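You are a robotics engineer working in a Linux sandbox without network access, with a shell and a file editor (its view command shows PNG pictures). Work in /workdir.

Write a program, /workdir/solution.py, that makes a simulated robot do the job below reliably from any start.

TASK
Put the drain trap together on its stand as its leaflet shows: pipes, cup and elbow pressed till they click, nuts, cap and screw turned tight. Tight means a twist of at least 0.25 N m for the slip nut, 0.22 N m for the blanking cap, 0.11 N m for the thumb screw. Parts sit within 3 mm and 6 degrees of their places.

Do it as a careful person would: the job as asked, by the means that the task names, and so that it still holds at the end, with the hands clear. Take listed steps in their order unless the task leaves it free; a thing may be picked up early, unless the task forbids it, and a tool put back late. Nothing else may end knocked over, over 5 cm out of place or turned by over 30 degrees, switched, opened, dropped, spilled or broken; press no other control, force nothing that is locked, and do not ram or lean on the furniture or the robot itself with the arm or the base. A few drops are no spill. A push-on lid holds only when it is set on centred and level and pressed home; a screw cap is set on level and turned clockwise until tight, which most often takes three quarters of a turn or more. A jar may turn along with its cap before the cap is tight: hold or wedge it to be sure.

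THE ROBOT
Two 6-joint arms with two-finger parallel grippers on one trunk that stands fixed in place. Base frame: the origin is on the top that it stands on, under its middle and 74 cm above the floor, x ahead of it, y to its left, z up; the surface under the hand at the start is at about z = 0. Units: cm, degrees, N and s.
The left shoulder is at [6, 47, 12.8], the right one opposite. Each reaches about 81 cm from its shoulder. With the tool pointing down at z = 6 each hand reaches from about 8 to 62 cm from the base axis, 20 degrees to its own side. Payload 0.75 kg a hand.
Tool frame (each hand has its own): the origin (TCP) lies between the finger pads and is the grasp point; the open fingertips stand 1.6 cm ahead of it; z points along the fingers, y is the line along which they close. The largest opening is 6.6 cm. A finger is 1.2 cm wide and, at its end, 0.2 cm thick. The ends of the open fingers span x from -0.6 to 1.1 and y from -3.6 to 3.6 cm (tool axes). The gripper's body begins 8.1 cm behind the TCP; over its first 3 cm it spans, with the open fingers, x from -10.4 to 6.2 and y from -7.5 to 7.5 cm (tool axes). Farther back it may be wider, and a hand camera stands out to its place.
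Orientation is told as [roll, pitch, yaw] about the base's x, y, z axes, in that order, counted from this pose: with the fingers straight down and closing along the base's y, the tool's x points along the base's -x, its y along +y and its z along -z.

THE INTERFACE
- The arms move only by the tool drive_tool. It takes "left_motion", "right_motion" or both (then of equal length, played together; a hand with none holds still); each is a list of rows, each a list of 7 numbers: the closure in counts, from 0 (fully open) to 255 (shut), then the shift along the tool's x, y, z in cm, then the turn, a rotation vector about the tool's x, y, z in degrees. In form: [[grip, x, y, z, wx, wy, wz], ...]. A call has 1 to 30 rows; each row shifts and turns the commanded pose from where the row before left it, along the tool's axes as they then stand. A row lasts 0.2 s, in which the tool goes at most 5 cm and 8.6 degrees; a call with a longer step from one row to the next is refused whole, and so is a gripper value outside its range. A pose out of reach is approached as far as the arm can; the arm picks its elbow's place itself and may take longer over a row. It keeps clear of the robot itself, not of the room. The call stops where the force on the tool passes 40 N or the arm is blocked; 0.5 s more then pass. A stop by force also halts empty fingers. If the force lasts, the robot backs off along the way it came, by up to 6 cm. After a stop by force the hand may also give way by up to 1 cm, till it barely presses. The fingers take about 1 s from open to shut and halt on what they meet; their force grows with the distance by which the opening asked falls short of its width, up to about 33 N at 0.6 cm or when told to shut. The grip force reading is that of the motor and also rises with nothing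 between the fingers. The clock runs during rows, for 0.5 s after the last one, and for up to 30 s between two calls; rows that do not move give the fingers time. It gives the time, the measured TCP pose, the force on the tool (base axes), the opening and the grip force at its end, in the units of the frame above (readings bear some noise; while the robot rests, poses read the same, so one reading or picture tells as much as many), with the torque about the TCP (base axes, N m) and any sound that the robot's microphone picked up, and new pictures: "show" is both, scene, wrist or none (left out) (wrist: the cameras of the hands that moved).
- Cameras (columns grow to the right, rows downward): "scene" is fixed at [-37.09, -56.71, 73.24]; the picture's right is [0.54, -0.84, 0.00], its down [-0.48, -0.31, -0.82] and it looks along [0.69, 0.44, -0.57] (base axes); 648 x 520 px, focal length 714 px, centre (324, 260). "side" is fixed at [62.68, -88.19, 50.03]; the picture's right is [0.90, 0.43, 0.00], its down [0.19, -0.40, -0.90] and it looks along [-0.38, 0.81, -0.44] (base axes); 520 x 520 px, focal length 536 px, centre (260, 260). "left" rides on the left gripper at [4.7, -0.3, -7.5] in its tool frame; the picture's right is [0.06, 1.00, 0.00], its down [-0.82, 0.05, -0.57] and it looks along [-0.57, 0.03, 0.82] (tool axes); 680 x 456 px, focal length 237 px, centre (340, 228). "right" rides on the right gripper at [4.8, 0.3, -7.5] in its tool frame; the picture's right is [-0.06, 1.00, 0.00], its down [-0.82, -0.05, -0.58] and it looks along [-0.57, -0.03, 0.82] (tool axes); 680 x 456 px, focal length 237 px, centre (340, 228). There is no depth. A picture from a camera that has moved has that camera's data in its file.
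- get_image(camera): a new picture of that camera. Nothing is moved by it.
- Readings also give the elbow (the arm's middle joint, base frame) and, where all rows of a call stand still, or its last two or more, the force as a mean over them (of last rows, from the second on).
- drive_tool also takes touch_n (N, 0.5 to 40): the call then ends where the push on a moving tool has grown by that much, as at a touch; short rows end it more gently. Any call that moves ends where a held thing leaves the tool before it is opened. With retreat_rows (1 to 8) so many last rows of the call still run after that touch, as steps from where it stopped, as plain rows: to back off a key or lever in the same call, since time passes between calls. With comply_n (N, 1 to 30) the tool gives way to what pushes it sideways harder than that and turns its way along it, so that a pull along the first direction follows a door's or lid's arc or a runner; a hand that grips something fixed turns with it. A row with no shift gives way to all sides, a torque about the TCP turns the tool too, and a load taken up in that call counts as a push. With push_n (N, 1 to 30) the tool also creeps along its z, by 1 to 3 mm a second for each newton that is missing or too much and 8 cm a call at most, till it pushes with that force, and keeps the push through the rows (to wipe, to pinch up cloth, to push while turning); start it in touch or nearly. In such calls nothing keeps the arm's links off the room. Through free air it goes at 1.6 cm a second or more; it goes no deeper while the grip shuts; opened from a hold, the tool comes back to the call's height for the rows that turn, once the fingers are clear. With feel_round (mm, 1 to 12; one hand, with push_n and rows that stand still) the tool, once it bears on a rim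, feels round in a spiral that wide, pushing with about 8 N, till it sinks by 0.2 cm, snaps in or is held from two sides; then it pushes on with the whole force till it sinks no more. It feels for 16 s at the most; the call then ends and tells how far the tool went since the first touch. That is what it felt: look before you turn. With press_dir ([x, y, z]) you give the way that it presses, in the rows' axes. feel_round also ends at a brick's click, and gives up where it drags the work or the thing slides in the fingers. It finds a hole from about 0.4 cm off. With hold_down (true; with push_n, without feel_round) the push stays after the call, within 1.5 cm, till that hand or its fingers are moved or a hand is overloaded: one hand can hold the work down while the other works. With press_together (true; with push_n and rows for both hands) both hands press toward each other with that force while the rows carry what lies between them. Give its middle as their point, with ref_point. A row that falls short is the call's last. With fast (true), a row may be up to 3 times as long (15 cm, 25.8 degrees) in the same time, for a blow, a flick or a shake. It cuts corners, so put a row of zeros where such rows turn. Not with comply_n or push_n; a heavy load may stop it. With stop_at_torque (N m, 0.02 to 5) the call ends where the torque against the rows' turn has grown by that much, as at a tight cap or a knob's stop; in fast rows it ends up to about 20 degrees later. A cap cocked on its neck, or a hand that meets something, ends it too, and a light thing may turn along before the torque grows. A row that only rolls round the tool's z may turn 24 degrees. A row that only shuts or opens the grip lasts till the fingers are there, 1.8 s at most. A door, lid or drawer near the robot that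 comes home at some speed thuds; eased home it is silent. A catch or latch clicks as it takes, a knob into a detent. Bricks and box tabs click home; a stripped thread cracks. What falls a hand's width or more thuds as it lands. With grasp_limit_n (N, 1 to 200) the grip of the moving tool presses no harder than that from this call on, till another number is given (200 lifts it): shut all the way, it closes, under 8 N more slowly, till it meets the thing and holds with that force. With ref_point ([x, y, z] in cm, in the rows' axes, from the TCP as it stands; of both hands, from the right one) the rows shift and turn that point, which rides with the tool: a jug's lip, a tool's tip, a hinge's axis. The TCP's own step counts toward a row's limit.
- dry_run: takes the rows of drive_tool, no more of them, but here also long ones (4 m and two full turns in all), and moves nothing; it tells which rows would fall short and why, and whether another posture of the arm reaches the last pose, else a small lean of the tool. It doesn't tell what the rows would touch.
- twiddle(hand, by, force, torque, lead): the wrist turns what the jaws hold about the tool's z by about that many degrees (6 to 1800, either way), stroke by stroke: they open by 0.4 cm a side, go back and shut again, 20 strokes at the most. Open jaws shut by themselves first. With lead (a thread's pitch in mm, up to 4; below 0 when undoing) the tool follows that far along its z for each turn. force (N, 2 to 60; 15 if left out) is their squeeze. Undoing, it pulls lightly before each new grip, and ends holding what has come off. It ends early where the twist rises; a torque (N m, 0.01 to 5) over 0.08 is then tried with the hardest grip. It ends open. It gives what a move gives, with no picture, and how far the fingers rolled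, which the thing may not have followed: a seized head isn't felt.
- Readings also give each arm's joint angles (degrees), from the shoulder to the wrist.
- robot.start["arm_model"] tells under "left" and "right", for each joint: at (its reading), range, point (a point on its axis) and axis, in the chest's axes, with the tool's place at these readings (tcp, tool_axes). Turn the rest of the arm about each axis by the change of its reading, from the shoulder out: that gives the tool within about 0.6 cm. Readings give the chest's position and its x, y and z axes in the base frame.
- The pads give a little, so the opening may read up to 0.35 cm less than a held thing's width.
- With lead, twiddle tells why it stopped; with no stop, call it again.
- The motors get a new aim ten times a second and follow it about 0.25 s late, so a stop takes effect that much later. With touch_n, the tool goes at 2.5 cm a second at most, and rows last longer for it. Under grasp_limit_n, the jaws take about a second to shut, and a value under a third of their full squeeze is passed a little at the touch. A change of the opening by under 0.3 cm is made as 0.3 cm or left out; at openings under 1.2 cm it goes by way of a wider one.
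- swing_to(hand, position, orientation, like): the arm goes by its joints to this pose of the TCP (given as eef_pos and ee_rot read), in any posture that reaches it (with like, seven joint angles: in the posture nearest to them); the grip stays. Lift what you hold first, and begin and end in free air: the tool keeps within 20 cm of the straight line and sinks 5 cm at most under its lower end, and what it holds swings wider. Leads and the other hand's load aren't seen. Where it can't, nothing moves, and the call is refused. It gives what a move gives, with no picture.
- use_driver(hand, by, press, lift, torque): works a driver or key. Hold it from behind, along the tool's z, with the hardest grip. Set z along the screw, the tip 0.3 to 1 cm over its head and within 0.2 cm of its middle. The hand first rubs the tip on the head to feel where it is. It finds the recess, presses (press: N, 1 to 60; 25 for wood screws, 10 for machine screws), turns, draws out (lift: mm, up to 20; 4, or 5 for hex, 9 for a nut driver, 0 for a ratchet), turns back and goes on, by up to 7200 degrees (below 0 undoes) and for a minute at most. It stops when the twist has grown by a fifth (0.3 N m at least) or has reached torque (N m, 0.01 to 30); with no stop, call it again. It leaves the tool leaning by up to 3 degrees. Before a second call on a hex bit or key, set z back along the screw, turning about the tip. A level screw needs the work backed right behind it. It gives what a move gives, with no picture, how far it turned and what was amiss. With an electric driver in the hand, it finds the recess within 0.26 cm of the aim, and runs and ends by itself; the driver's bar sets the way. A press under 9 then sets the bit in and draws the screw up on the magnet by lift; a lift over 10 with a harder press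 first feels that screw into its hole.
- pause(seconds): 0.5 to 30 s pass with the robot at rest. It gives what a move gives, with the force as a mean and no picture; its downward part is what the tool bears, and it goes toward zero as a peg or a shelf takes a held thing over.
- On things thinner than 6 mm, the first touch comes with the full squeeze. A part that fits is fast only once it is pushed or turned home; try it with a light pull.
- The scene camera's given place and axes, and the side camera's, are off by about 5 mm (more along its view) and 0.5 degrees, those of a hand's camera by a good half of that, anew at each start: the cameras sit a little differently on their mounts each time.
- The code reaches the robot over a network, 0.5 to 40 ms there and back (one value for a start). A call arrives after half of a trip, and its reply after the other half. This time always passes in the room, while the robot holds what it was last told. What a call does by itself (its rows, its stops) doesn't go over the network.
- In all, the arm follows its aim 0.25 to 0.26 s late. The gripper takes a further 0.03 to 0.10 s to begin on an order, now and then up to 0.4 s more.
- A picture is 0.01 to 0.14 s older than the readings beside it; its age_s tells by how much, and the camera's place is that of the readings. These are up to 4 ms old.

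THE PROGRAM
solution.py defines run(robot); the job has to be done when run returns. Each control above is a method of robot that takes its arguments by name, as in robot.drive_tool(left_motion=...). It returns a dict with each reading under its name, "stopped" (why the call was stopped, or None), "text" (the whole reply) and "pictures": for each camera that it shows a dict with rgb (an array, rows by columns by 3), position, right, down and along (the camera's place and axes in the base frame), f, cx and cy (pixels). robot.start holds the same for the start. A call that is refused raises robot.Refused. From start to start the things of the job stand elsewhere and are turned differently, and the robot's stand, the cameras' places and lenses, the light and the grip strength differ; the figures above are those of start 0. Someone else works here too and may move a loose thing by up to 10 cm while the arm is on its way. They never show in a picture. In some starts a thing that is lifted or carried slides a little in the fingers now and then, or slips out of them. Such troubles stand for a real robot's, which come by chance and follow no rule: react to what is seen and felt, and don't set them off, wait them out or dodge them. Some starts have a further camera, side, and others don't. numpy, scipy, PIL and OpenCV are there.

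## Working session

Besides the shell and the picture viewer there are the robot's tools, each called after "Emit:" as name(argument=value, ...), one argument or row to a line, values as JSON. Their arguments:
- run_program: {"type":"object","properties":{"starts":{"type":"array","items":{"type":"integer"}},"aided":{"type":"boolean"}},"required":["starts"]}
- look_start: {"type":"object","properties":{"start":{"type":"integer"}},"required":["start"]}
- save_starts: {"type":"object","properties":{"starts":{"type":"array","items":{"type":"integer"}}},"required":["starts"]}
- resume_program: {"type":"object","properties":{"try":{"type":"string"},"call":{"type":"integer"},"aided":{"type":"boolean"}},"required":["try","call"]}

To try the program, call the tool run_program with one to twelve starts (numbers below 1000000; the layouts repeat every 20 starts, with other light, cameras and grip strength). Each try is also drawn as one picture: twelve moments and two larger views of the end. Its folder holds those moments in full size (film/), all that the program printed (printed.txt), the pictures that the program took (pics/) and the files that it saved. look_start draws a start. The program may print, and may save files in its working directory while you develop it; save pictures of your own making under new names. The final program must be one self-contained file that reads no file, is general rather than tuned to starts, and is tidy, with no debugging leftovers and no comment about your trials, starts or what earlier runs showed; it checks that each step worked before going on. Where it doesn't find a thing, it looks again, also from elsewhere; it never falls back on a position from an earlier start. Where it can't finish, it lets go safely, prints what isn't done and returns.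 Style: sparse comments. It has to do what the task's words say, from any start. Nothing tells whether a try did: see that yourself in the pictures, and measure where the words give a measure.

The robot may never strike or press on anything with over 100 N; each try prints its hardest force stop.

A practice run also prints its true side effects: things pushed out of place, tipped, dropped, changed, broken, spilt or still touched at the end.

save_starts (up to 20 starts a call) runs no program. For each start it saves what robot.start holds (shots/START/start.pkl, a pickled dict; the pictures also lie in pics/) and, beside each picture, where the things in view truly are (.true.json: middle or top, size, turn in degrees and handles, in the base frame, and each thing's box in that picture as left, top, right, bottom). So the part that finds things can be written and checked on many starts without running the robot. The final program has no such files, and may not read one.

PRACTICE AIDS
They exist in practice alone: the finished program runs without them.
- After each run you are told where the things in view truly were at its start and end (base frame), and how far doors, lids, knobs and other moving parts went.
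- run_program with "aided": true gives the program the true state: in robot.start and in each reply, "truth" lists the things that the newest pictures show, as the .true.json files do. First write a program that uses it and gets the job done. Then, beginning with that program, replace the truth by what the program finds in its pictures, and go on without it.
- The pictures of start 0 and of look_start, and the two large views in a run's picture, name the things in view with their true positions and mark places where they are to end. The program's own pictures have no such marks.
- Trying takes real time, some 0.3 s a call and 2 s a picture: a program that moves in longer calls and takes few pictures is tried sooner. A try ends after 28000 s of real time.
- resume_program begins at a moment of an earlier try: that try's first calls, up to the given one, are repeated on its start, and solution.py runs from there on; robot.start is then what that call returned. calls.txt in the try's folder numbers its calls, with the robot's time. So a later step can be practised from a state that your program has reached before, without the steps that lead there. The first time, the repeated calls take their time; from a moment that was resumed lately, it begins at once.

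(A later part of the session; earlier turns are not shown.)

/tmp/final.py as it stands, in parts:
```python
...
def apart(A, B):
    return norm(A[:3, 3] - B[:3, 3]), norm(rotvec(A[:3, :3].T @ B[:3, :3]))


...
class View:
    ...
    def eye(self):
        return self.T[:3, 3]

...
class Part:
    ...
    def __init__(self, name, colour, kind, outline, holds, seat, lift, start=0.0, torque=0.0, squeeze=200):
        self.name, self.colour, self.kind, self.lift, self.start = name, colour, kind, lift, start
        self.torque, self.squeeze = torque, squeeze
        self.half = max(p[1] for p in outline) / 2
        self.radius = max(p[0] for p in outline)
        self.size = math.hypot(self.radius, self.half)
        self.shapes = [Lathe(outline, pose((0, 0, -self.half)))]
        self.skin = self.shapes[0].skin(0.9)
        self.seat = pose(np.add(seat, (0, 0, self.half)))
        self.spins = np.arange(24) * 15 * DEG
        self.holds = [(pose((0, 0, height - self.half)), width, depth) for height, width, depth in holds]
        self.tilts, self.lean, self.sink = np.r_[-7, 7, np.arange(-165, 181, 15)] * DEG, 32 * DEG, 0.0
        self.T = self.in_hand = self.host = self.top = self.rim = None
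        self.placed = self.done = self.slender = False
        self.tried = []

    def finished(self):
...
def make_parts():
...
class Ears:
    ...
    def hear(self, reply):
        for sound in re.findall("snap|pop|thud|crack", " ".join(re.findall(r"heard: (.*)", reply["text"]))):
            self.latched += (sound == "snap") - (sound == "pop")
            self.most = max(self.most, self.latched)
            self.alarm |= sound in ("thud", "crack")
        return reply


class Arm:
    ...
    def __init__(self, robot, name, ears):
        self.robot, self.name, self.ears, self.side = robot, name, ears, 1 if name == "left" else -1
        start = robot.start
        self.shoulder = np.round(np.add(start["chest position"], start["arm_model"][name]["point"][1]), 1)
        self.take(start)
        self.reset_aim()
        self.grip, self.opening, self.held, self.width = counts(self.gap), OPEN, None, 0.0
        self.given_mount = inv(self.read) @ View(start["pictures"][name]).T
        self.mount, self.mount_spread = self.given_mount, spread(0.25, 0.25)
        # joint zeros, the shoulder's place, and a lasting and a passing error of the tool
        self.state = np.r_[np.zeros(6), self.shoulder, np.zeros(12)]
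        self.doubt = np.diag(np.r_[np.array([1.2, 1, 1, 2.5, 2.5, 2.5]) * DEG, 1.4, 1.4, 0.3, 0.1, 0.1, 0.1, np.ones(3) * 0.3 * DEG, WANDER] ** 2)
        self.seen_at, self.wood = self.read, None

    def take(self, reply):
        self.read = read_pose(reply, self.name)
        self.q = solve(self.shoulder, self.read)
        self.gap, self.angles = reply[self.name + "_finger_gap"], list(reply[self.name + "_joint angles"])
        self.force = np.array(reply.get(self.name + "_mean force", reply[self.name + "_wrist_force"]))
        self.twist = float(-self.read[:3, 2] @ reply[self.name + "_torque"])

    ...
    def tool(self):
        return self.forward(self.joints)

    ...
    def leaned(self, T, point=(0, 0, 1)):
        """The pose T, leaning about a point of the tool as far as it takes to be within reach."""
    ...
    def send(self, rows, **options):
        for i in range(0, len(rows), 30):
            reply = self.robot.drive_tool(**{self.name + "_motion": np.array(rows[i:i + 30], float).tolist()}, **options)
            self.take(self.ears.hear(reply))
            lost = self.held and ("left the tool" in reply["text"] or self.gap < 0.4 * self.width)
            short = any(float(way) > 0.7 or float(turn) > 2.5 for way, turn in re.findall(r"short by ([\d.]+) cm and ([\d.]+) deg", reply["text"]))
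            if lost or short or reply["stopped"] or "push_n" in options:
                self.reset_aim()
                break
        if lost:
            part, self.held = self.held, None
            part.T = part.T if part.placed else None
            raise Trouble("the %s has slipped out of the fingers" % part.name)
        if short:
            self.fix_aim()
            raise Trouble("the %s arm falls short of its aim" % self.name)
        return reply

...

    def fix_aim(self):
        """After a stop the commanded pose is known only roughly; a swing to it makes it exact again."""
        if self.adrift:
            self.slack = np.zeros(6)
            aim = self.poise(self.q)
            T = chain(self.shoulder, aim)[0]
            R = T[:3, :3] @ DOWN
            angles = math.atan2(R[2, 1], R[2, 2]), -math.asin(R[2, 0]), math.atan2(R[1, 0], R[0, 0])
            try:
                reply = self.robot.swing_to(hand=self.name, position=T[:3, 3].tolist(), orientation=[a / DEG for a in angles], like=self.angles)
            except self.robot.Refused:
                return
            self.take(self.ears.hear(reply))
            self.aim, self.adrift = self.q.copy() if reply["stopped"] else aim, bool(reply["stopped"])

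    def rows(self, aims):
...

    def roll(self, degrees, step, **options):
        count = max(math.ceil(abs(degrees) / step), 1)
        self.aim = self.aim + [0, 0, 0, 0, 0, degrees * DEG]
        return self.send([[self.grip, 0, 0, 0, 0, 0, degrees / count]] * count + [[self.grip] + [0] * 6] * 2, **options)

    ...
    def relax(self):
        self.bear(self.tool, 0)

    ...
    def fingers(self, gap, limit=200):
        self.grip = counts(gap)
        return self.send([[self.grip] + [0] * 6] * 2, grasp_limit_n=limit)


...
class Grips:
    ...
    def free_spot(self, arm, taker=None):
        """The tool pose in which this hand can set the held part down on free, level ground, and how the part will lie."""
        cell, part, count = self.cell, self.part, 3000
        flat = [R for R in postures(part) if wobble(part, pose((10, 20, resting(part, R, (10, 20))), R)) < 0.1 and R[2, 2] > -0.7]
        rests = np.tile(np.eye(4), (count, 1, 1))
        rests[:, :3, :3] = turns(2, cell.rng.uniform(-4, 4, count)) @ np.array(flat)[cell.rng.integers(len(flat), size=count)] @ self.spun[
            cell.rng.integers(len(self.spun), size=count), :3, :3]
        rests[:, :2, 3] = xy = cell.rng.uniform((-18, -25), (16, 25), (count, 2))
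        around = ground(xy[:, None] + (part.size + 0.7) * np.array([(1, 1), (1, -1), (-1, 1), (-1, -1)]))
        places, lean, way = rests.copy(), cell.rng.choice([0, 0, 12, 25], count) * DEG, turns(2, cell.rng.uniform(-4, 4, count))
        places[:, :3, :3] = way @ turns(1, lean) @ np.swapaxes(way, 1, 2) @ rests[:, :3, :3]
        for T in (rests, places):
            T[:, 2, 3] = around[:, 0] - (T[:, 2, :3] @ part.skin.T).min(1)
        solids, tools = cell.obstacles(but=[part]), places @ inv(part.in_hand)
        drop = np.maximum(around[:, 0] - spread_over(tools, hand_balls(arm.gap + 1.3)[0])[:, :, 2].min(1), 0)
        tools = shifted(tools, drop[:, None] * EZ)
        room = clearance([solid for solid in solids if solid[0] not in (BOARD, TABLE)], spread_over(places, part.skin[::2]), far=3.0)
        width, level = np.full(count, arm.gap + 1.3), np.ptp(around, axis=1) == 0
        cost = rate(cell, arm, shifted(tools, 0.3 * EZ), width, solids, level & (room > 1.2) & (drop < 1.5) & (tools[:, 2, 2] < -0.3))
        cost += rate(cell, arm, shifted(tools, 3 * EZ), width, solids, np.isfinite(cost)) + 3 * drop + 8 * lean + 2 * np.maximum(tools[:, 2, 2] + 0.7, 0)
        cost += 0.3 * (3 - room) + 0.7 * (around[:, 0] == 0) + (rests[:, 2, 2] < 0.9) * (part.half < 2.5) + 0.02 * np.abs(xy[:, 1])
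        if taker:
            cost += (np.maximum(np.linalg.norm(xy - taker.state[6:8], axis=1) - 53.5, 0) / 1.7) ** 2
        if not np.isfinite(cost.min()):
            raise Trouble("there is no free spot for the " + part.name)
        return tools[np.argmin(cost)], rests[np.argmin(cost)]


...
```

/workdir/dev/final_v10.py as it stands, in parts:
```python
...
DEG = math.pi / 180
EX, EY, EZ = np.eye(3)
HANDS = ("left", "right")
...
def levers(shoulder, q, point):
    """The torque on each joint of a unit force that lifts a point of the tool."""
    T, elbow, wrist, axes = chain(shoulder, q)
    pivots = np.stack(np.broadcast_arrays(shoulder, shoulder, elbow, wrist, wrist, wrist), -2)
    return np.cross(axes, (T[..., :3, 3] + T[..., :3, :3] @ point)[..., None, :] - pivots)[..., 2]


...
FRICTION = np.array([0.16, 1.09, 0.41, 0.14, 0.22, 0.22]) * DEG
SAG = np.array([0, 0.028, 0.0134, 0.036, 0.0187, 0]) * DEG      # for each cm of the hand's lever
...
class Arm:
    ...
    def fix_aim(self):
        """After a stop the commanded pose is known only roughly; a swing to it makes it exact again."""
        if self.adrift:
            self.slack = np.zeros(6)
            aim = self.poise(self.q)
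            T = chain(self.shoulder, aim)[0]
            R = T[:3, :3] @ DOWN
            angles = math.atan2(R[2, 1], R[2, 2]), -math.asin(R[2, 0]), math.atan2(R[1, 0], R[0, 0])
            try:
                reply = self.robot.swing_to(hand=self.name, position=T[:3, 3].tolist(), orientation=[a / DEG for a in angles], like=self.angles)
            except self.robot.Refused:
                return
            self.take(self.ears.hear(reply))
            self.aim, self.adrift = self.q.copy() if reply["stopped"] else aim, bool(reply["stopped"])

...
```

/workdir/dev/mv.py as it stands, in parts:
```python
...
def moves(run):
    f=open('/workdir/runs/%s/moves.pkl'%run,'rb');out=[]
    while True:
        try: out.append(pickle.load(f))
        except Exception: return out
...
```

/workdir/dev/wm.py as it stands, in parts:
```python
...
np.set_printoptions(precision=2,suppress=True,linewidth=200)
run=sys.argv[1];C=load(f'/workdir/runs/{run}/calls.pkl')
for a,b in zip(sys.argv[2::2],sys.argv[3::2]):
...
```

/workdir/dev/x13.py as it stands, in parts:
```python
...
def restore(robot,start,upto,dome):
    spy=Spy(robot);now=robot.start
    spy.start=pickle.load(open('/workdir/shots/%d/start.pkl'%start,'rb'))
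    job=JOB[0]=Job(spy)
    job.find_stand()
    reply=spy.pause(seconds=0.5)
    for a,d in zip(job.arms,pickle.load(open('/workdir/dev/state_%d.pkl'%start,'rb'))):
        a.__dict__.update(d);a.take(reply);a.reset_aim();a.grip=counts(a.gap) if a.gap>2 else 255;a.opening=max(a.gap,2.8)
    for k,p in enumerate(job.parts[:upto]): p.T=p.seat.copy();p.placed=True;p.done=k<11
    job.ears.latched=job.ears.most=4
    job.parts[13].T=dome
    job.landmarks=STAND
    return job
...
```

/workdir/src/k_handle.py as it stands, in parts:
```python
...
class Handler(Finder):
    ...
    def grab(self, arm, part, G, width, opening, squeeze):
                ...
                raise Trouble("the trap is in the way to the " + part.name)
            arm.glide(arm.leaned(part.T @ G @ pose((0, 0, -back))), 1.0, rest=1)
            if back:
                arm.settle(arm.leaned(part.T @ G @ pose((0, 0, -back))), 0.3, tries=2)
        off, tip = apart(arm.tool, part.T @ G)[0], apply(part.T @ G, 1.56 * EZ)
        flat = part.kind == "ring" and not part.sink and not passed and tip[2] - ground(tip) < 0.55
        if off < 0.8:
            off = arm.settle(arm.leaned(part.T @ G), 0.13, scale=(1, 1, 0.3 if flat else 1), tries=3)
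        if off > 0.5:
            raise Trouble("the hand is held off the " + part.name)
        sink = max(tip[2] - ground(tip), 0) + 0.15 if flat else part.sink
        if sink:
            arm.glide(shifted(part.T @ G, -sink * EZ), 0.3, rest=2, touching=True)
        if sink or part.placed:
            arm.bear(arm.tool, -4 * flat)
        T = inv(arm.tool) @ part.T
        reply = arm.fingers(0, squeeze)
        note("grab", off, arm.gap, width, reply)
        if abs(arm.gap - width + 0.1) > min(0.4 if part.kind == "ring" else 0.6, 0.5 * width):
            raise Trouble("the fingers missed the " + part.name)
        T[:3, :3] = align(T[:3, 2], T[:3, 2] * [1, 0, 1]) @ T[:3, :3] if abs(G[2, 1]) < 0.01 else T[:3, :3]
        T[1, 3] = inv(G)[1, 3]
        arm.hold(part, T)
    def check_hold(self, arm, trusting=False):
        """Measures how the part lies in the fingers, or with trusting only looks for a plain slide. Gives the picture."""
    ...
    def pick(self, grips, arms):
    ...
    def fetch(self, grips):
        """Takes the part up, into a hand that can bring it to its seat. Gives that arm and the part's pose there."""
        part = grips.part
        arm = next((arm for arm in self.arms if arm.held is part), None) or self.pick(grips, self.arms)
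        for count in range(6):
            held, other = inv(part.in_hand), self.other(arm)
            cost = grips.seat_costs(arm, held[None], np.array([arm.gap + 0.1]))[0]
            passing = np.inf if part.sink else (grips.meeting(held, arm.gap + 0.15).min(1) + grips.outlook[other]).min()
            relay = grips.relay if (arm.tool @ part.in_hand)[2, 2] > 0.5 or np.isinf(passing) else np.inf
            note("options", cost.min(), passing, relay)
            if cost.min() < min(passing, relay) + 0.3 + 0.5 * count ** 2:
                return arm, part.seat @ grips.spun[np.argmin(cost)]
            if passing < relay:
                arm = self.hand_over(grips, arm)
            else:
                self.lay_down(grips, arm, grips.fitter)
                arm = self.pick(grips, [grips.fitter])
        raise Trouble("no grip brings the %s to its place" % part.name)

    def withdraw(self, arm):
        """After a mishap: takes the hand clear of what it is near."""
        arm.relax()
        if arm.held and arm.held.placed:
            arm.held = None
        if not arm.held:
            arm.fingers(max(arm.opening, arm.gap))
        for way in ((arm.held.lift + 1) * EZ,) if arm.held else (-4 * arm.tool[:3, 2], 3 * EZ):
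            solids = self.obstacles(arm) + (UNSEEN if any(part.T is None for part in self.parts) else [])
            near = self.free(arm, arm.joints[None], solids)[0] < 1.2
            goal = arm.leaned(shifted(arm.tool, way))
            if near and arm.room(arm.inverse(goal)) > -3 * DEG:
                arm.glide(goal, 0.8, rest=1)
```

```bash
cd /workdir; cat > /tmp/mv4.py <<'EOF'
import sys,pickle,glob,numpy as np
sys.path.insert(0,'/workdir/dev')
from final_v10 import *
def load(p):
    f=open(p,'rb');o=[]
    while 1:
        try:o.append(pickle.load(f))
        except Exception:return o
D=DEG
SH={'left':np.array([6,47,12.8]),'right':np.array([6,-47,12.8])}
for run in sorted(glob.glob('/workdir/runs/043_*'))+['/workdir/runs/042_start45']:
  M={m['n']+1:m for m in load(f'{run}/moves.pkl')};C=load(f'{run}/calls.pkl')
  for h in HANDS:
    out=[];acc=[]
    def flush():
        if len(acc)>=4: out.append('%d:%+.2f(%.2f)'%(acc[0][0],np.mean([a for _,a in acc]),np.std([a for _,a in acc])))
        acc.clear()
    for c in C:
        if c['h']!=h: continue
        m=M.get(c['n'])
        if c['name']=='swing_to': flush();out.append('S')
        if not m or m['stopped'] or m['q1'][2]>50*D or c['rows']>8 or m['adrift'] or m['rest']==0: continue
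        sh=SH[h];q=m['q1'];sag=SAG*levers(sh,q,-8*EZ);w=(m['path'][-1]-m['q0'])[2]
        if abs(w)<0.5*D: continue
        r=(m['aim1']-q-sag)[2]-np.sign(w)*FRICTION[2]
        if acc and c['n']-acc[0][0]>120: flush()
        acc.append((c['n'],r*30.3*math.sin((q[2]-11.2*D)/2)))
    flush()
    s=' '.join(out)
    while 'S S' in s: s=s.replace('S S','S')
    print(run[-11:],h[0],s)
EOF
python3 /tmp/mv4.py; python3 - <<'EOF'
import pickle
for s in (100,105,7):
    st=pickle.load(open('/workdir/shots/%d/start.pkl'%s,'rb'))
    print(st['chest position'],st['arm_model']['left']['point'][:4],st['left_joint angles'],st['left_eef_pos'])
EOF
```

```text
043_start40 l S 914:+0.06(0.05)
043_start40 r S 77:+0.05(0.08) S 977:-0.02(0.05) S 1129:-0.01(0.11)
043_start43 l S 438:-0.02(0.06)
043_start43 r S 42:-0.01(0.03) 184:-0.13(0.07) S 829:+0.01(0.03) 961:-0.02(0.05) 1087:-0.04(0.04) S 1190:+0.02(0.03) S 1228:+0.01(0.05)
043_start45 l S 467:-0.01(0.06) S 849:+0.11(0.06) 975:+0.15(0.06) S 1133:-0.00(0.07)
043_start45 r S 60:+0.12(0.09) 183:+0.22(0.08) S 738:+0.08(0.07) 945:+0.05(0.02)
043_start47 l S 113:-0.19(0.02) S 407:-0.06(0.06)
043_start47 r S 92:-0.05(0.05) 225:-0.02(0.06) S 918:+0.05(0.06) 1063:-0.00(0.03) S 1214:-0.02(0.05) S 1251:+0.03(0.08)
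043_start50 l S 225:-0.04(0.05) S 815:+0.05(0.07) 971:+0.11(0.06) 1103:+0.16(0.05) S 1201:+0.05(0.08)
043_start50 r S 47:-0.04(0.03) S 903:+0.05(0.05)
043_start53 l S 429:-0.03(0.07)
043_start53 r S 104:+0.13(0.07) 443:+0.01(0.06) S 801:+0.05(0.05) 931:+0.05(0.10) 1058:+0.02(0.08) S 1146:-0.01(0.07)
043_start54 l S 489:+0.07(0.07)
043_start54 r S 104:+0.02(0.08) 253:+0.02(0.07) S 879:+0.03(0.07) 1084:-0.13(0.09) 1216:-0.12(0.03) S 1320:+0.04(0.05) S 1362:+0.06(0.08)
043_start55 l S 398:+0.07(0.04)
043_start55 r S 47:+0.04(0.09) 172:+0.11(0.05) S 691:+0.10(0.05) 840:+0.20(0.07) 1005:+0.15(0.06) S 1138:-0.03(0.04) S 1210:+0.04(0.05)
043_start56 l S 406:+0.01(0.05)
043_start56 r S 42:+0.07(0.04) S 784:-0.00(0.06) 924:+0.15(0.06) 1053:+0.17(0.04) S 1139:+0.02(0.09)
043_start57 l S 527:-0.03(0.07)
043_start57 r S 45:-0.06(0.07) 327:+0.04(0.08) S 946:+0.05(0.13) 1076:+0.09(0.08) 1199:+0.01(0.09) S 1461:+0.04(0.08) S 1616:+0.00(0.06)
043_start65 l S 280:+0.04(0.06) S 602:-0.00(0.07) S 930:+0.09(0.06) 1107:+0.06(0.06) S 1179:+0.07(0.02) S
043_start65 r S 115:+0.07(0.06) 247:-0.01(0.10) 376:-0.01(0.05) S 832:-0.07(0.06) 1051:+0.14(0.04) 1218:+0.19(0.05)
043_start85 l S 426:+0.10(0.13) 547:+0.16(0.06) S 803:+0.00(0.05) 955:-0.01(0.06) S 1100:+0.02(0.04)
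043_start85 r S 60:+0.00(0.07) 239:-0.11(0.05) S 782:-0.04(0.06) 997:+0.04(0.07) 1162:-0.03(0.06)
042_start45 l S 546:-0.08(0.12) S 991:+0.05(0.10) 1112:+0.14(0.12) 1246:+0.15(0.06) S
042_start45 r S 50:+0.06(0.06) 273:+0.08(0.08) S 789:-0.02(0.08) 1216:+0.01(0.11)
[0.0, -0.03, 12.79] [[6.0, 47.0, -4.8], [6.0, 47.0, 0.0], [6.0, 47.0, 0.0], [11.69, 40.25, 29.29]] [49.9, 5.5, 0.0, 79.6, 0.0, 95.5, 49.9] [30.83, 17.56, 24.65]
[0.01, -0.0, 12.8] [[6.0, 47.0, -4.8], [6.0, 47.0, 0.0], [6.0, 47.0, 0.0], [7.75, 45.68, 30.51]] [37.0, -7.1, 0.0, 83.7, 0.0, 104.0, 36.9] [30.92, 28.27, 30.28]
[0.01, -0.01, 12.81] [[6.0, 47.0, -4.8], [6.0, 47.0, 0.0], [6.0, 47.0, 0.0], [13.17, 38.25, 28.42]] [50.7, 10.5, 0.0, 73.1, -0.1, 97.0, 50.8] [31.95, 15.35, 24.6]
```

```bash
cd /workdir; cp -r src dev/src_v10b; cat > /tmp/e11.py <<'EOF'
import glob
def sub(letter, old, new):
    f=glob.glob('/workdir/src/%s_*.py'%letter)[0]; s=open(f).read(); assert s.count(old)==1,(letter,old,s.count(old)); open(f,'w').write(s.replace(old,new))
sub('g','''        self.seen_at, self.wood = self.read, None
''','''        self.seen_at, self.wood, self.sent = self.read, None, 0
''')
sub('g','''            self.take(self.ears.hear(reply))
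            lost =''','''            self.take(self.ears.hear(reply))
            self.sent += 1
            lost =''')
sub('g','''    def fix_aim(self):
        """After a stop the commanded pose is known only roughly; a swing to it makes it exact again."""
        if self.adrift:
            self.slack = np.zeros(6)
''','''    def fix_aim(self):
        """After a stop, or after many rows, the commanded pose is known only roughly; a swing to it makes it exact again."""
        if self.adrift or self.sent > 20 and not self.held:
            self.slack, self.sent = np.zeros(6), 0
''')
sub('g','''    def roll(self, degrees''','''    def creep(self, T, within):
        """Comes to the height of T by the shoulder alone; a stretched arm dithers when all its joints take part."""
        for _ in range(7):
            off = T[2, 3] - self.tool[2, 3]
            if abs(off) < within:
                break
            step = off / levers(self.shoulder, self.q, np.zeros(3))[1]
            step = math.copysign(np.clip(0.8 * abs(step), 0.25 * DEG, 0.6 * DEG), step)
            self.send(self.rows(self.aim[None] + [0, step, 0, 0, 0, 0]) + [[self.grip] + [0] * 6] * 2)
        return apart(self.tool, T)[0]

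    def roll(self, degrees''')
sub('k','''        if off > 0.5:
''','''        creeping = part.placed and part.slender and off < 1.2
        if creeping:
            arm.relax()
            off = arm.creep(arm.leaned(part.T @ G), 0.2)
        if off > 0.5:
''')
sub('k','''        if sink or part.placed:
''','''        if sink or part.placed and not creeping:
''')
sub('l','''            arm.relax()
            arm.fingers(0)
''','''            arm.relax()
            arm.creep(arm.leaned(part.T @ G), 0.25 if part.slender else 0.4)
            arm.fingers(0)
''')
sub('k','''        arm = next((arm for arm in self.arms if arm.held is part), None) or self.pick(grips, self.arms)
''','''        arm = next((arm for arm in self.arms if arm.held is part), None)
        if arm:
            self.check_hold(arm)
        else:
            arm = self.pick(grips, self.arms)
''')
sub('k','''            relay = grips.relay if (arm.tool @ part.in_hand)[2, 2] > 0.5 or np.isinf(passing) else np.inf
''','''            relay = grips.relay if (arm.tool @ part.in_hand)[2, 2] > 0.5 and part.stands or np.isinf(passing) else np.inf
''')
sub('f','''        self.placed = self.done = self.slender = False
''','''        self.placed = self.done = self.slender = False
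        self.stands = outline[1][0] > 0.5
''')
sub('j','''        rests = np.tile(np.eye(4), (count, 1, 1))
''','''        flat += [np.eye(3)] * (0 if part.stands else 8)    # held by its head, the screw can only be stood on its tip and left to lean over
        rests = np.tile(np.eye(4), (count, 1, 1))
''')
sub('j','''        if taker:
''','''        cost += 6 * (rests[:, 2, 2] > 0.9) * (not part.stands)
        if taker:
''')
EOF
python3 /tmp/e11.py; python3 dev/final.py /tmp/fin11.py; cd /tmp; python3 -c "
from fin11 import *
print([(p.name,p.stands) for p in make_parts()])"; cd /workdir; grep -n "def grab" -A48 src/k_handle.py | sed -n 18,48p; grep -n "def fetch" -A26 src/k_handle.py
```

```text
unused in edges {'eye'}
never used: ['__init__', 'run']
2374 lines, longest 144
[('branch washer', True), ('long pipe', True), ('short pipe', True), ('blanking cap', True), ('pipe seal', True), ('pipe seal', True), ('slip nut', True), ('slip nut', True), ('waste cup', True), ('outlet elbow', True), ('waste gasket', True), ('waste flange', True), ('thumb screw', False), ('strainer dome', True)]
58-                arm.settle(arm.leaned(part.T @ G @ pose((0, 0, -back))), 0.3, tries=2)
59-        off, tip = apart(arm.tool, part.T @ G)[0], apply(part.T @ G, 1.56 * EZ)
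60-        flat = part.kind == "ring" and not part.sink and not passed and tip[2] - ground(tip) < 0.55
61-        if off < 0.8:
62-            off = arm.settle(arm.leaned(part.T @ G), 0.13, scale=(1, 1, 0.3 if flat else 1), tries=3)
63-        creeping = part.placed and part.slender and off < 1.2
64-        if creeping:
65-            arm.relax()
66-            off = arm.creep(arm.leaned(part.T @ G), 0.2)
67-        if off > 0.5:
68-            raise Trouble("the hand is held off the " + part.name)
69-        sink = max(tip[2] - ground(tip), 0) + 0.15 if flat else part.sink
70-        if sink:
71-            arm.glide(shifted(part.T @ G, -sink * EZ), 0.3, rest=2, touching=True)
72-        if sink or part.placed and not creeping:
73-            arm.bear(arm.tool, -4 * flat)
74-        T = inv(arm.tool) @ part.T
75-        reply = arm.fingers(0, squeeze)
76-        note("grab", off, arm.gap, width, reply)
77-        if abs(arm.gap - width + 0.1) > min(0.4 if part.kind == "ring" else 0.6, 0.5 * width):
78-            raise Trouble("the fingers missed the " + part.name)
79-        T[:3, :3] = align(T[:3, 2], T[:3, 2] * [1, 0, 1]) @ T[:3, :3] if abs(G[2, 1]) < 0.01 else T[:3, :3]
80-        T[1, 3] = inv(G)[1, 3]
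81-        arm.hold(part, T)
82-
83-    def check_hold(self, arm, trusting=False):
84-        """Measures how the part lies in the fingers, or with trusting only looks for a plain slide. Gives the picture."""
85-        part, view = arm.held, self.look(arm)
86-        T, R, scene = arm.tool @ part.in_hand, arm.tool[:3, :3], SCREENS + STAND + self.part_solids()
87-        edges_of, ring = edges_for(part.shapes, scene), part.kind == "ring"
88-        doubt = spread((0.2, 0.06, 0.2), (0.4, 1, 0.4) if ring else (1.5, 4, 1.5), R) * (0.04 if trusting else 1)
160:    def fetch(self, grips):
161-        """Takes the part up, into a hand that can bring it to its seat. Gives that arm and the part's pose there."""
162-        part = grips.part
163-        arm = next((arm for arm in self.arms if arm.held is part), None)
164-        if arm:
165-            self.check_hold(arm)
166-        else:
167-            arm = self.pick(grips, self.arms)
168-        for count in range(6):
169-            held, other = inv(part.in_hand), self.other(arm)
170-            cost = grips.seat_costs(arm, held[None], np.array([arm.gap + 0.1]))[0]
171-            passing = np.inf if part.sink else (grips.meeting(held, arm.gap + 0.15).min(1) + grips.outlook[other]).min()
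172-            relay = grips.relay if (arm.tool @ part.in_hand)[2, 2] > 0.5 and part.stands or np.isinf(passing) else np.inf
173-            note("options", cost.min(), passing, relay)
174-            if cost.min() < min(passing, relay) + 0.3 + 0.5 * count ** 2:
175-                return arm, part.seat @ grips.spun[np.argmin(cost)]
176-            if passing < relay:
177-                arm = self.hand_over(grips, arm)
178-            else:
179-                self.lay_down(grips, arm, grips.fitter)
180-                arm = self.pick(grips, [grips.fitter])
181-        raise Trouble("no grip brings the %s to its place" % part.name)
182-
183-    def withdraw(self, arm):
184-        """After a mishap: takes the hand clear of what it is near."""
185-        arm.relax()
186-        if arm.held and arm.held.placed:
```

```bash
cd /workdir; ls dev; cat dev/mk.sh; cat dev/x13* | head -120; wc -l src/*
```

```text
c1.py
cal.pkl
cal2.py
ck.py
d1.py
d2.py
d3.py
d4.py
d5.py
d6.py
d7.py
dr.py
dr2.py
dv.py
e1.py
e2.py
e3.py
e4.py
e5.py
ed.py
el.py
final.py
final_v10.py
fing.py
fing2.py
g1.py
h1.py
harness.py
kin.py
kp.py
lg.sh
lib0.py
lim.py
m1.py
mk.sh
mock.py
mock2.py
mont.py
mv.py
mv2.py
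mvs.py
o1.py
o2.py
o3.py
p1.py
p2.py
p3.py
pp.py
reach_test.py
replay.py
sing.py
sing2.py
small.py
src_v1
src_v10
src_v10b
src_v2
src_v3
src_v4
src_v5
src_v6
src_v7
src_v8
src_v8pre
src_v9
st2.py
standviews.pkl
state_105.pkl
steady_test.py
stiff.py
sv.py
t1.py
tl.py
tr.py
views.pkl
w1.py
w2.py
w3.py
w4.py
w5.py
w6.py
wm.py
x1.py
x10.py
x11.py
x12.py
x13.py
x2.py
x3.py
x4.py
x5.py
x6.py
x7.py
x8.py
x9.py
#!/bin/bash
# mk.sh NAME [run tag]
cd /workdir; { cat src/[a-y]_*.py dev/harness.py; if [ -n "$2" ]; then echo "RESUME=('$2','$3')"; else echo "RESUME=None"; fi; cat dev/$1.py; } > solution.py; python3 -c "compile(open('solution.py').read(),'s','exec')"
if [ -n "$2" ]; then grep "checkpoint $3 " runs/$2/log.txt; fi

CALL=[0]
def restore(robot,start,upto,dome):
    spy=Spy(robot);now=robot.start
    spy.start=pickle.load(open('/workdir/shots/%d/start.pkl'%start,'rb'))
    job=JOB[0]=Job(spy)
    job.find_stand()
    reply=spy.pause(seconds=0.5)
    for a,d in zip(job.arms,pickle.load(open('/workdir/dev/state_%d.pkl'%start,'rb'))):
        a.__dict__.update(d);a.take(reply);a.reset_aim();a.grip=counts(a.gap) if a.gap>2 else 255;a.opening=max(a.gap,2.8)
    for k,p in enumerate(job.parts[:upto]): p.T=p.seat.copy();p.placed=True;p.done=k<11
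    job.ears.latched=job.ears.most=4
    job.parts[13].T=dome
    job.landmarks=STAND
    return job
_settle=Arm.settle
def _s(self,T,*a,**k):
    r=_settle(self,T,*a,**k);note('  settle',self.name,'off',apply(self.tool,(0,0,0))-T[:3,3],'want',(self.inverse(T)/DEG).round(1),'is',(self.joints/DEG).round(1),'aim',((self.aim+self.state[:6])/DEG).round(1),'slack',(self.slack/DEG).round(2));return r
Arm.settle=_s
_fingers=Arm.fingers
def _f(self,*a,**k):
    T=self.tool;r=_fingers(self,*a,**k);note('  fingers',self.name,a,'gap',self.gap,'tcp',T[:3,3]-JOB[0].parts[12].seat[:3,3],'->',self.tool[:3,3]-JOB[0].parts[12].seat[:3,3],'tilt',angle(self.tool[:3,2],-EZ)/DEG)
    if a[0]==0: self.robot.get_image(camera=self.name)
    return r
Arm.fingers=_f
@guarded
def run(robot):
    job=restore(robot,105,13,pose((21.7,-16.5,1.9)))
    job.parts[12].T=shifted(job.parts[12].seat,0.25*EZ)
    CAP[0]=job.robot.t+220
    try: job.work()
    except Trouble as t: print('STOPPED',t)
   109 src/a_geom.py
   176 src/b_shapes.py
   186 src/c_fit.py
    57 src/d_hand.py
    60 src/e_kin.py
   143 src/f_parts.py
   282 src/g_arm.py
   182 src/h_cell.py
   289 src/i_find.py
   175 src/j_plan.py
   195 src/k_handle.py
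   409 src/l_fit.py
   153 src/m_job.py
  2416 total
```

```bash
cd /workdir; dev/mk.sh x13; cat src/g_arm.py
```

```text
# ---------------------------------------------------------------- one arm

FRICTION = np.array([0.16, 1.09, 0.41, 0.14, 0.22, 0.22]) * DEG
SAG = np.array([0, 0.028, 0.0134, 0.036, 0.0187, 0]) * DEG      # for each cm of the hand's lever
STIFFNESS = np.array([4300, 26500, 22700, 1000, 3700, 1000])    # N cm / rad
WANDER = np.r_[np.ones(3) * 0.05, np.ones(3) * 0.12 * DEG]
OPEN, REACH = 6.6, 59.35


def read_pose(reply, hand):
    roll, pitch, yaw = np.array(reply[hand + "_ee_rot"]) * DEG
    return pose(reply[hand + "_eef_pos"], turns(2, yaw) @ turns(1, pitch) @ turns(0, roll) @ DOWN)


def counts(gap):
    return float(np.clip(255 * (1 - gap / OPEN), 0, 255))


class Ears:
    """Counts the push fits that have snapped home and not popped open again, and notes when something has fallen."""

    def __init__(self):
        self.latched, self.most, self.alarm = 0, 0, False

    def hear(self, reply):
        for sound in re.findall("snap|pop|thud|crack", " ".join(re.findall(r"heard: (.*)", reply["text"]))):
            self.latched += (sound == "snap") - (sound == "pop")
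            self.most = max(self.most, self.latched)
            self.alarm |= sound in ("thud", "crack")
        return reply


class Arm:
    """Drives one arm in the stand's frame, and learns from its camera how its readings are off."""

    def __init__(self, robot, name, ears):
        self.robot, self.name, self.ears, self.side = robot, name, ears, 1 if name == "left" else -1
        start = robot.start
        self.shoulder = np.round(np.add(start["chest position"], start["arm_model"][name]["point"][1]), 1)
        self.take(start)
        self.reset_aim()
        self.grip, self.opening, self.held, self.width = counts(self.gap), OPEN, None, 0.0
        self.given_mount = inv(self.read) @ View(start["pictures"][name]).T
        self.mount, self.mount_spread = self.given_mount, spread(0.25, 0.25)
        # joint zeros, the shoulder's place, and a lasting and a passing error of the tool
        self.state = np.r_[np.zeros(6), self.shoulder, np.zeros(12)]
        self.doubt = np.diag(np.r_[np.array([1.2, 1, 1, 2.5, 2.5, 2.5]) * DEG, 1.4, 1.4, 0.3,
                                   0.1, 0.1, 0.1, np.ones(3) * 0.3 * DEG, WANDER] ** 2)
        self.seen_at, self.wood, self.sent = self.read, None, 0

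    def take(self, reply):
        self.read = read_pose(reply, self.name)
        self.q = solve(self.shoulder, self.read)
        self.gap, self.angles = reply[self.name + "_finger_gap"], list(reply[self.name + "_joint angles"])
        self.force = np.array(reply.get(self.name + "_mean force", reply[self.name + "_wrist_force"]))
        self.twist = float(-self.read[:3, 2] @ reply[self.name + "_torque"])

    def hold(self, part, in_hand):
        self.held, self.width, part.in_hand = part, self.gap, in_hand

    @property
    def joints(self):
        return self.q + self.state[:6]

    @property
    def tool(self):
        return self.forward(self.joints)

    def tip(self):
        d = self.state[9:15] + self.state[15:]
        return pose(d[:3], rot(d[3:]))

    def forward(self, joints):
        return chain(self.state[6:9], joints)[0] @ self.tip()

    def inverse(self, T):
        return solve(self.state[6:9], T @ inv(self.tip()))

    def room(self, joints):
        """How far the joints are from their limits; below zero they are out of reach."""
        q = joints - self.state[:6]
        return np.minimum(q - LIMITS[:, 0], LIMITS[:, 1] - q).min(-1)

    def within_reach(self, T):
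        wrist = apply(T, (0, 0, -WRIST)) - self.state[6:9]
        return shifted(T, wrist * (min(1, REACH / norm(wrist)) - 1))

    def leaned(self, T, point=(0, 0, 1)):
        """The pose T, leaning about a point of the tool as far as it takes to be within reach."""
        centre = apply(T, point)
        axis = unit(cross(apply(T, (0, 0, -WRIST)) - centre, self.state[6:9] - centre))
        for lean in np.arange(0, 30, 0.5) * DEG:
            L = twist(np.r_[0, 0, 0, axis * lean], centre) @ T
            if norm(apply(L, (0, 0, -WRIST)) - self.state[6:9]) < REACH:
                break
        return L

    def learn_mount(self, picture):
        view = View(picture, self.mount)
        view.gap = self.gap
        fit = search([view], finger_edges, np.eye(4), self.mount_spread)
        if fit.score > 0.45:
            self.mount, self.mount_spread = inv(fit.T) @ self.mount, fit.C + spread(0.02, 0.03)

    def look(self, landmarks, blockers, picture=None):
        """A picture whose camera pose is fitted to the landmarks; view.sure is the quality of that fit."""
        picture = picture or self.ears.hear(self.robot.get_image(camera=self.name))["pictures"][self.name]
        self.read = View(picture).T @ inv(self.given_mount)
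        self.q = solve(self.shoulder, self.read)
        way, turn = apart(self.read, self.seen_at)
        self.seen_at, keep = self.read, math.exp(-way / 10 - turn / 0.5)
        fade = np.r_[np.ones(15), np.ones(6) * keep]
        fade_in = np.r_[np.ones(6) * 0.03 * DEG, np.zeros(9), WANDER] ** 2 * (1.1 - keep * keep)
        self.state, self.doubt = self.state * fade, self.doubt * np.outer(fade, fade) + np.diag(fade_in)
        tool = self.tool
        view, centre = hand_view(picture, self.mount, tool, self.gap), pose(tool[:3, 3])
        axes = np.kron(np.eye(2), tool[:3, :3])
        F = np.hstack([jacobian(self.state[6:9], self.joints), np.eye(6)[:, :3], axes, axes])
        C = F @ self.doubt @ F.T
        rough = np.trace(C[3:, 3:]) > (1.2 * DEG) ** 2

        def edges_of(_, T):
            return view.edges(place_all(landmarks, T @ inv(centre)), place_all(blockers, T @ inv(centre)) + near, 4.0)

        near = place(self.held.shapes, tool @ self.held.in_hand) if self.held else []
        fit = search([view], edges_of, centre, C + spread(0.05, 0.2), 8000 if rough else 600, 6 if rough else 2)
        view.picture, view.sure = picture, fit.score if fit.count > 25 else 0.0
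        if view.sure > (0.42 if rough else 0.3):
            before = np.linalg.inv(C + spread(0.05, 0.2))
            d = untwist(inv(fit.T @ inv(centre)), tool[:3, 3])
            gained = np.linalg.inv(fit.C) - before
            mix = self.doubt @ F.T @ np.linalg.inv(np.eye(6) + gained @ C)
            self.state = self.state + mix @ np.linalg.solve(fit.C, d)
            self.doubt = self.doubt - mix @ gained @ F @ self.doubt
            for _ in range(2):
                rest = untwist(twist(F @ mix @ np.linalg.solve(fit.C, d), tool[:3, 3]) @ tool @ inv(self.tool), tool[:3, 3])
                self.state = self.state + self.doubt @ F.T @ np.linalg.solve(F @ self.doubt @ F.T, rest)
            view.T = self.tool @ self.mount
        return view

    def loosen(self, times=1):
        """Allows for the stand's having been pushed or turned a little."""
        B = np.zeros((len(self.state), 3))
        B[6, 0] = B[7, 1] = 0.12
        B[[0, 6, 7], 2] = np.array([1, -self.state[7], self.state[6]]) * 0.3 * DEG
        self.doubt = self.doubt + times ** 2 * B @ B.T

    def send(self, rows, **options):
        for i in range(0, len(rows), 30):
            reply = self.robot.drive_tool(**{self.name + "_motion": np.array(rows[i:i + 30], float).tolist()}, **options)
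            self.take(self.ears.hear(reply))
            self.sent += 1
            lost = self.held and ("left the tool" in reply["text"] or self.gap < 0.4 * self.width)
            short = any(float(way) > 0.7 or float(turn) > 2.5
                        for way, turn in re.findall(r"short by ([\d.]+) cm and ([\d.]+) deg", reply["text"]))
            if lost or short or reply["stopped"] or "push_n" in options:
                self.reset_aim()
                break
        if lost:
            part, self.held = self.held, None
            part.T = part.T if part.placed else None
            raise Trouble("the %s has slipped out of the fingers" % part.name)
        if short:
            self.fix_aim()
            raise Trouble("the %s arm falls short of its aim" % self.name)
        return reply

    def reset_aim(self):
        self.aim, self.slack, self.adrift = self.q.copy(), np.zeros(6), True

    def poise(self, q, push=0):
        """The aim that holds the joints at q against the arm's weight, and pushes down with that force."""
        load = push * levers(self.shoulder, q + self.state[:6], (0.25, 0, 1.3))
        return q + self.slack + SAG * levers(self.shoulder, q, -8 * EZ) - load / STIFFNESS

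    def fix_aim(self):
        """After a stop, or after many rows, the commanded pose is known only roughly; a swing to it makes it exact again."""
        if self.adrift or self.sent > 20 and not self.held:
            self.slack, self.sent = np.zeros(6), 0
            aim = self.poise(self.q)
            T = chain(self.shoulder, aim)[0]
            R = T[:3, :3] @ DOWN
            angles = math.atan2(R[2, 1], R[2, 2]), -math.asin(R[2, 0]), math.atan2(R[1, 0], R[0, 0])
            try:
                reply = self.robot.swing_to(hand=self.name, position=T[:3, 3].tolist(), orientation=[a / DEG for a in angles], like=self.angles)
            except self.robot.Refused:
                return
            self.take(self.ears.hear(reply))
            self.aim, self.adrift = self.q.copy() if reply["stopped"] else aim, bool(reply["stopped"])

    def rows(self, aims):
        rows = []
        poses = chain(self.shoulder, np.vstack([self.aim, aims]))[0]
        for A, B in zip(poses, poses[1:]):
            step = inv(A) @ B
            d = np.r_[step[:3, 3], rotvec(step[:3, :3]) / DEG]
            n = int(max(norm(d[:3]) / 4.9, norm(d[3:]) / 8.5)) + 1
            rows += [[self.grip, *(rot(-i / n * d[3:] * DEG) @ d[:3] / n), *(d[3:] / n)] for i in range(n)]
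        self.aim = aims[-1]
        return rows

    def follow(self, path, rest=0, touching=False, **options):
        """Drives through joint angles, a row each, leading every joint by its friction."""
        path = np.asarray(path) - self.state[:6]
        lead, aims, was = self.aim - self.poise(self.q), [], self.q
        for step, aim in zip(np.diff(path, axis=0, prepend=[was]), self.poise(path)):
            lead = np.clip(lead + step * FRICTION / (0.06 * DEG), -FRICTION, FRICTION)
            aims.append(aim + lead)
        reply = self.send(self.rows(np.array(aims)) + [[self.grip] + [0] * 6] * rest, **options)
        if touching or reply["stopped"]:
            return reply
        lag = self.aim - self.poise(self.q)
        moved = ((self.q - was) * lead > 0) & (np.abs(self.q - was) > 0.15 * DEG) & (np.abs(lead) > 0.9 * FRICTION)
        amiss = lag - np.where(moved, lead, np.clip(lag, -FRICTION, FRICTION))
        most = (2 if self.adrift else 0.7) * DEG
        self.slack = np.clip(self.slack + np.where(np.abs(amiss) > FRICTION, 0.7, 0.4) * amiss, -most, most)
        return reply

    def line(self, T, step=1.5):
        """Joint angles along the straight way to T, eased in and out."""
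        now = self.tool
        way, turn = apart(now, T)
        n = int(max(way / step, turn / (5 * DEG))) + 2
        d = untwist(T @ inv(now), now[:3, 3])
        return self.inverse(np.array([twist(d * s, now[:3, 3]) @ now for s in eased(n)]))

    def glide(self, T, step=1.5, **options):
        path = self.line(T, step)
        if self.room(path).min() < -4 * DEG:
            raise Trouble("out of reach")
        return self.follow(path, **options)

    def settle(self, T, within=0.1, point=(0, 0, 0), scale=(1, 1, 1), tries=4):
        """Glides till a point of the tool is near its place."""
        for _ in range(tries):
            off = norm((apply(T, point) - apply(self.tool, point)) * scale)
            if off < within and apart(T, self.tool)[1] < 1.2 * DEG:
                break
            self.glide(T, rest=1)
        return norm((apply(T, point) - apply(self.tool, point)) * scale)

    def creep(self, T, within):
        """Comes to the height of T by the shoulder alone; a stretched arm dithers when all its joints take part."""
        for _ in range(7):
            off = T[2, 3] - self.tool[2, 3]
            if abs(off) < within:
                break
            step = off / levers(self.shoulder, self.q, np.zeros(3))[1]
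            step = math.copysign(np.clip(0.8 * abs(step), 0.25 * DEG, 0.6 * DEG), step)
            self.send(self.rows(self.aim[None] + [0, step, 0, 0, 0, 0]) + [[self.grip] + [0] * 6] * 2)
        return apart(self.tool, T)[0]

    def roll(self, degrees, step, **options):
        count = max(math.ceil(abs(degrees) / step), 1)
        self.aim = self.aim + [0, 0, 0, 0, 0, degrees * DEG]
        return self.send([[self.grip, 0, 0, 0, 0, 0, degrees / count]] * count + [[self.grip] + [0] * 6] * 2, **options)

    def bear(self, T, push, **options):
        """Keeps the pose T and pushes down by the joints that carry the force, so that the hand does not tilt."""
        aim = self.poise(self.inverse(T) - self.state[:6], push)
        return self.send(self.rows(np.linspace(self.aim, aim, int(np.abs(aim - self.aim).max() / (0.6 * DEG)) + 2)[1:]), **options)

    def jump(self, T):
        self.send(self.rows(self.poise(self.inverse(T) - self.state[:6])[None]))

    def relax(self):
        self.bear(self.tool, 0)

    def feel_round(self, force):
        self.send([[self.grip] + [0] * 6] * 12, push_n=force, press_dir=(-self.tool[2, :3]).tolist(), feel_round=3)
        self.fix_aim()

    def fingers(self, gap, limit=200):
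        self.grip = counts(gap)
        return self.send([[self.grip] + [0] * 6] * 2, grasp_limit_n=limit)


def eased(n):
    s = np.arange(1, n + 1) / n
    return s - 0.7 * np.sin(2 * math.pi * s) / (2 * math.pi)
```

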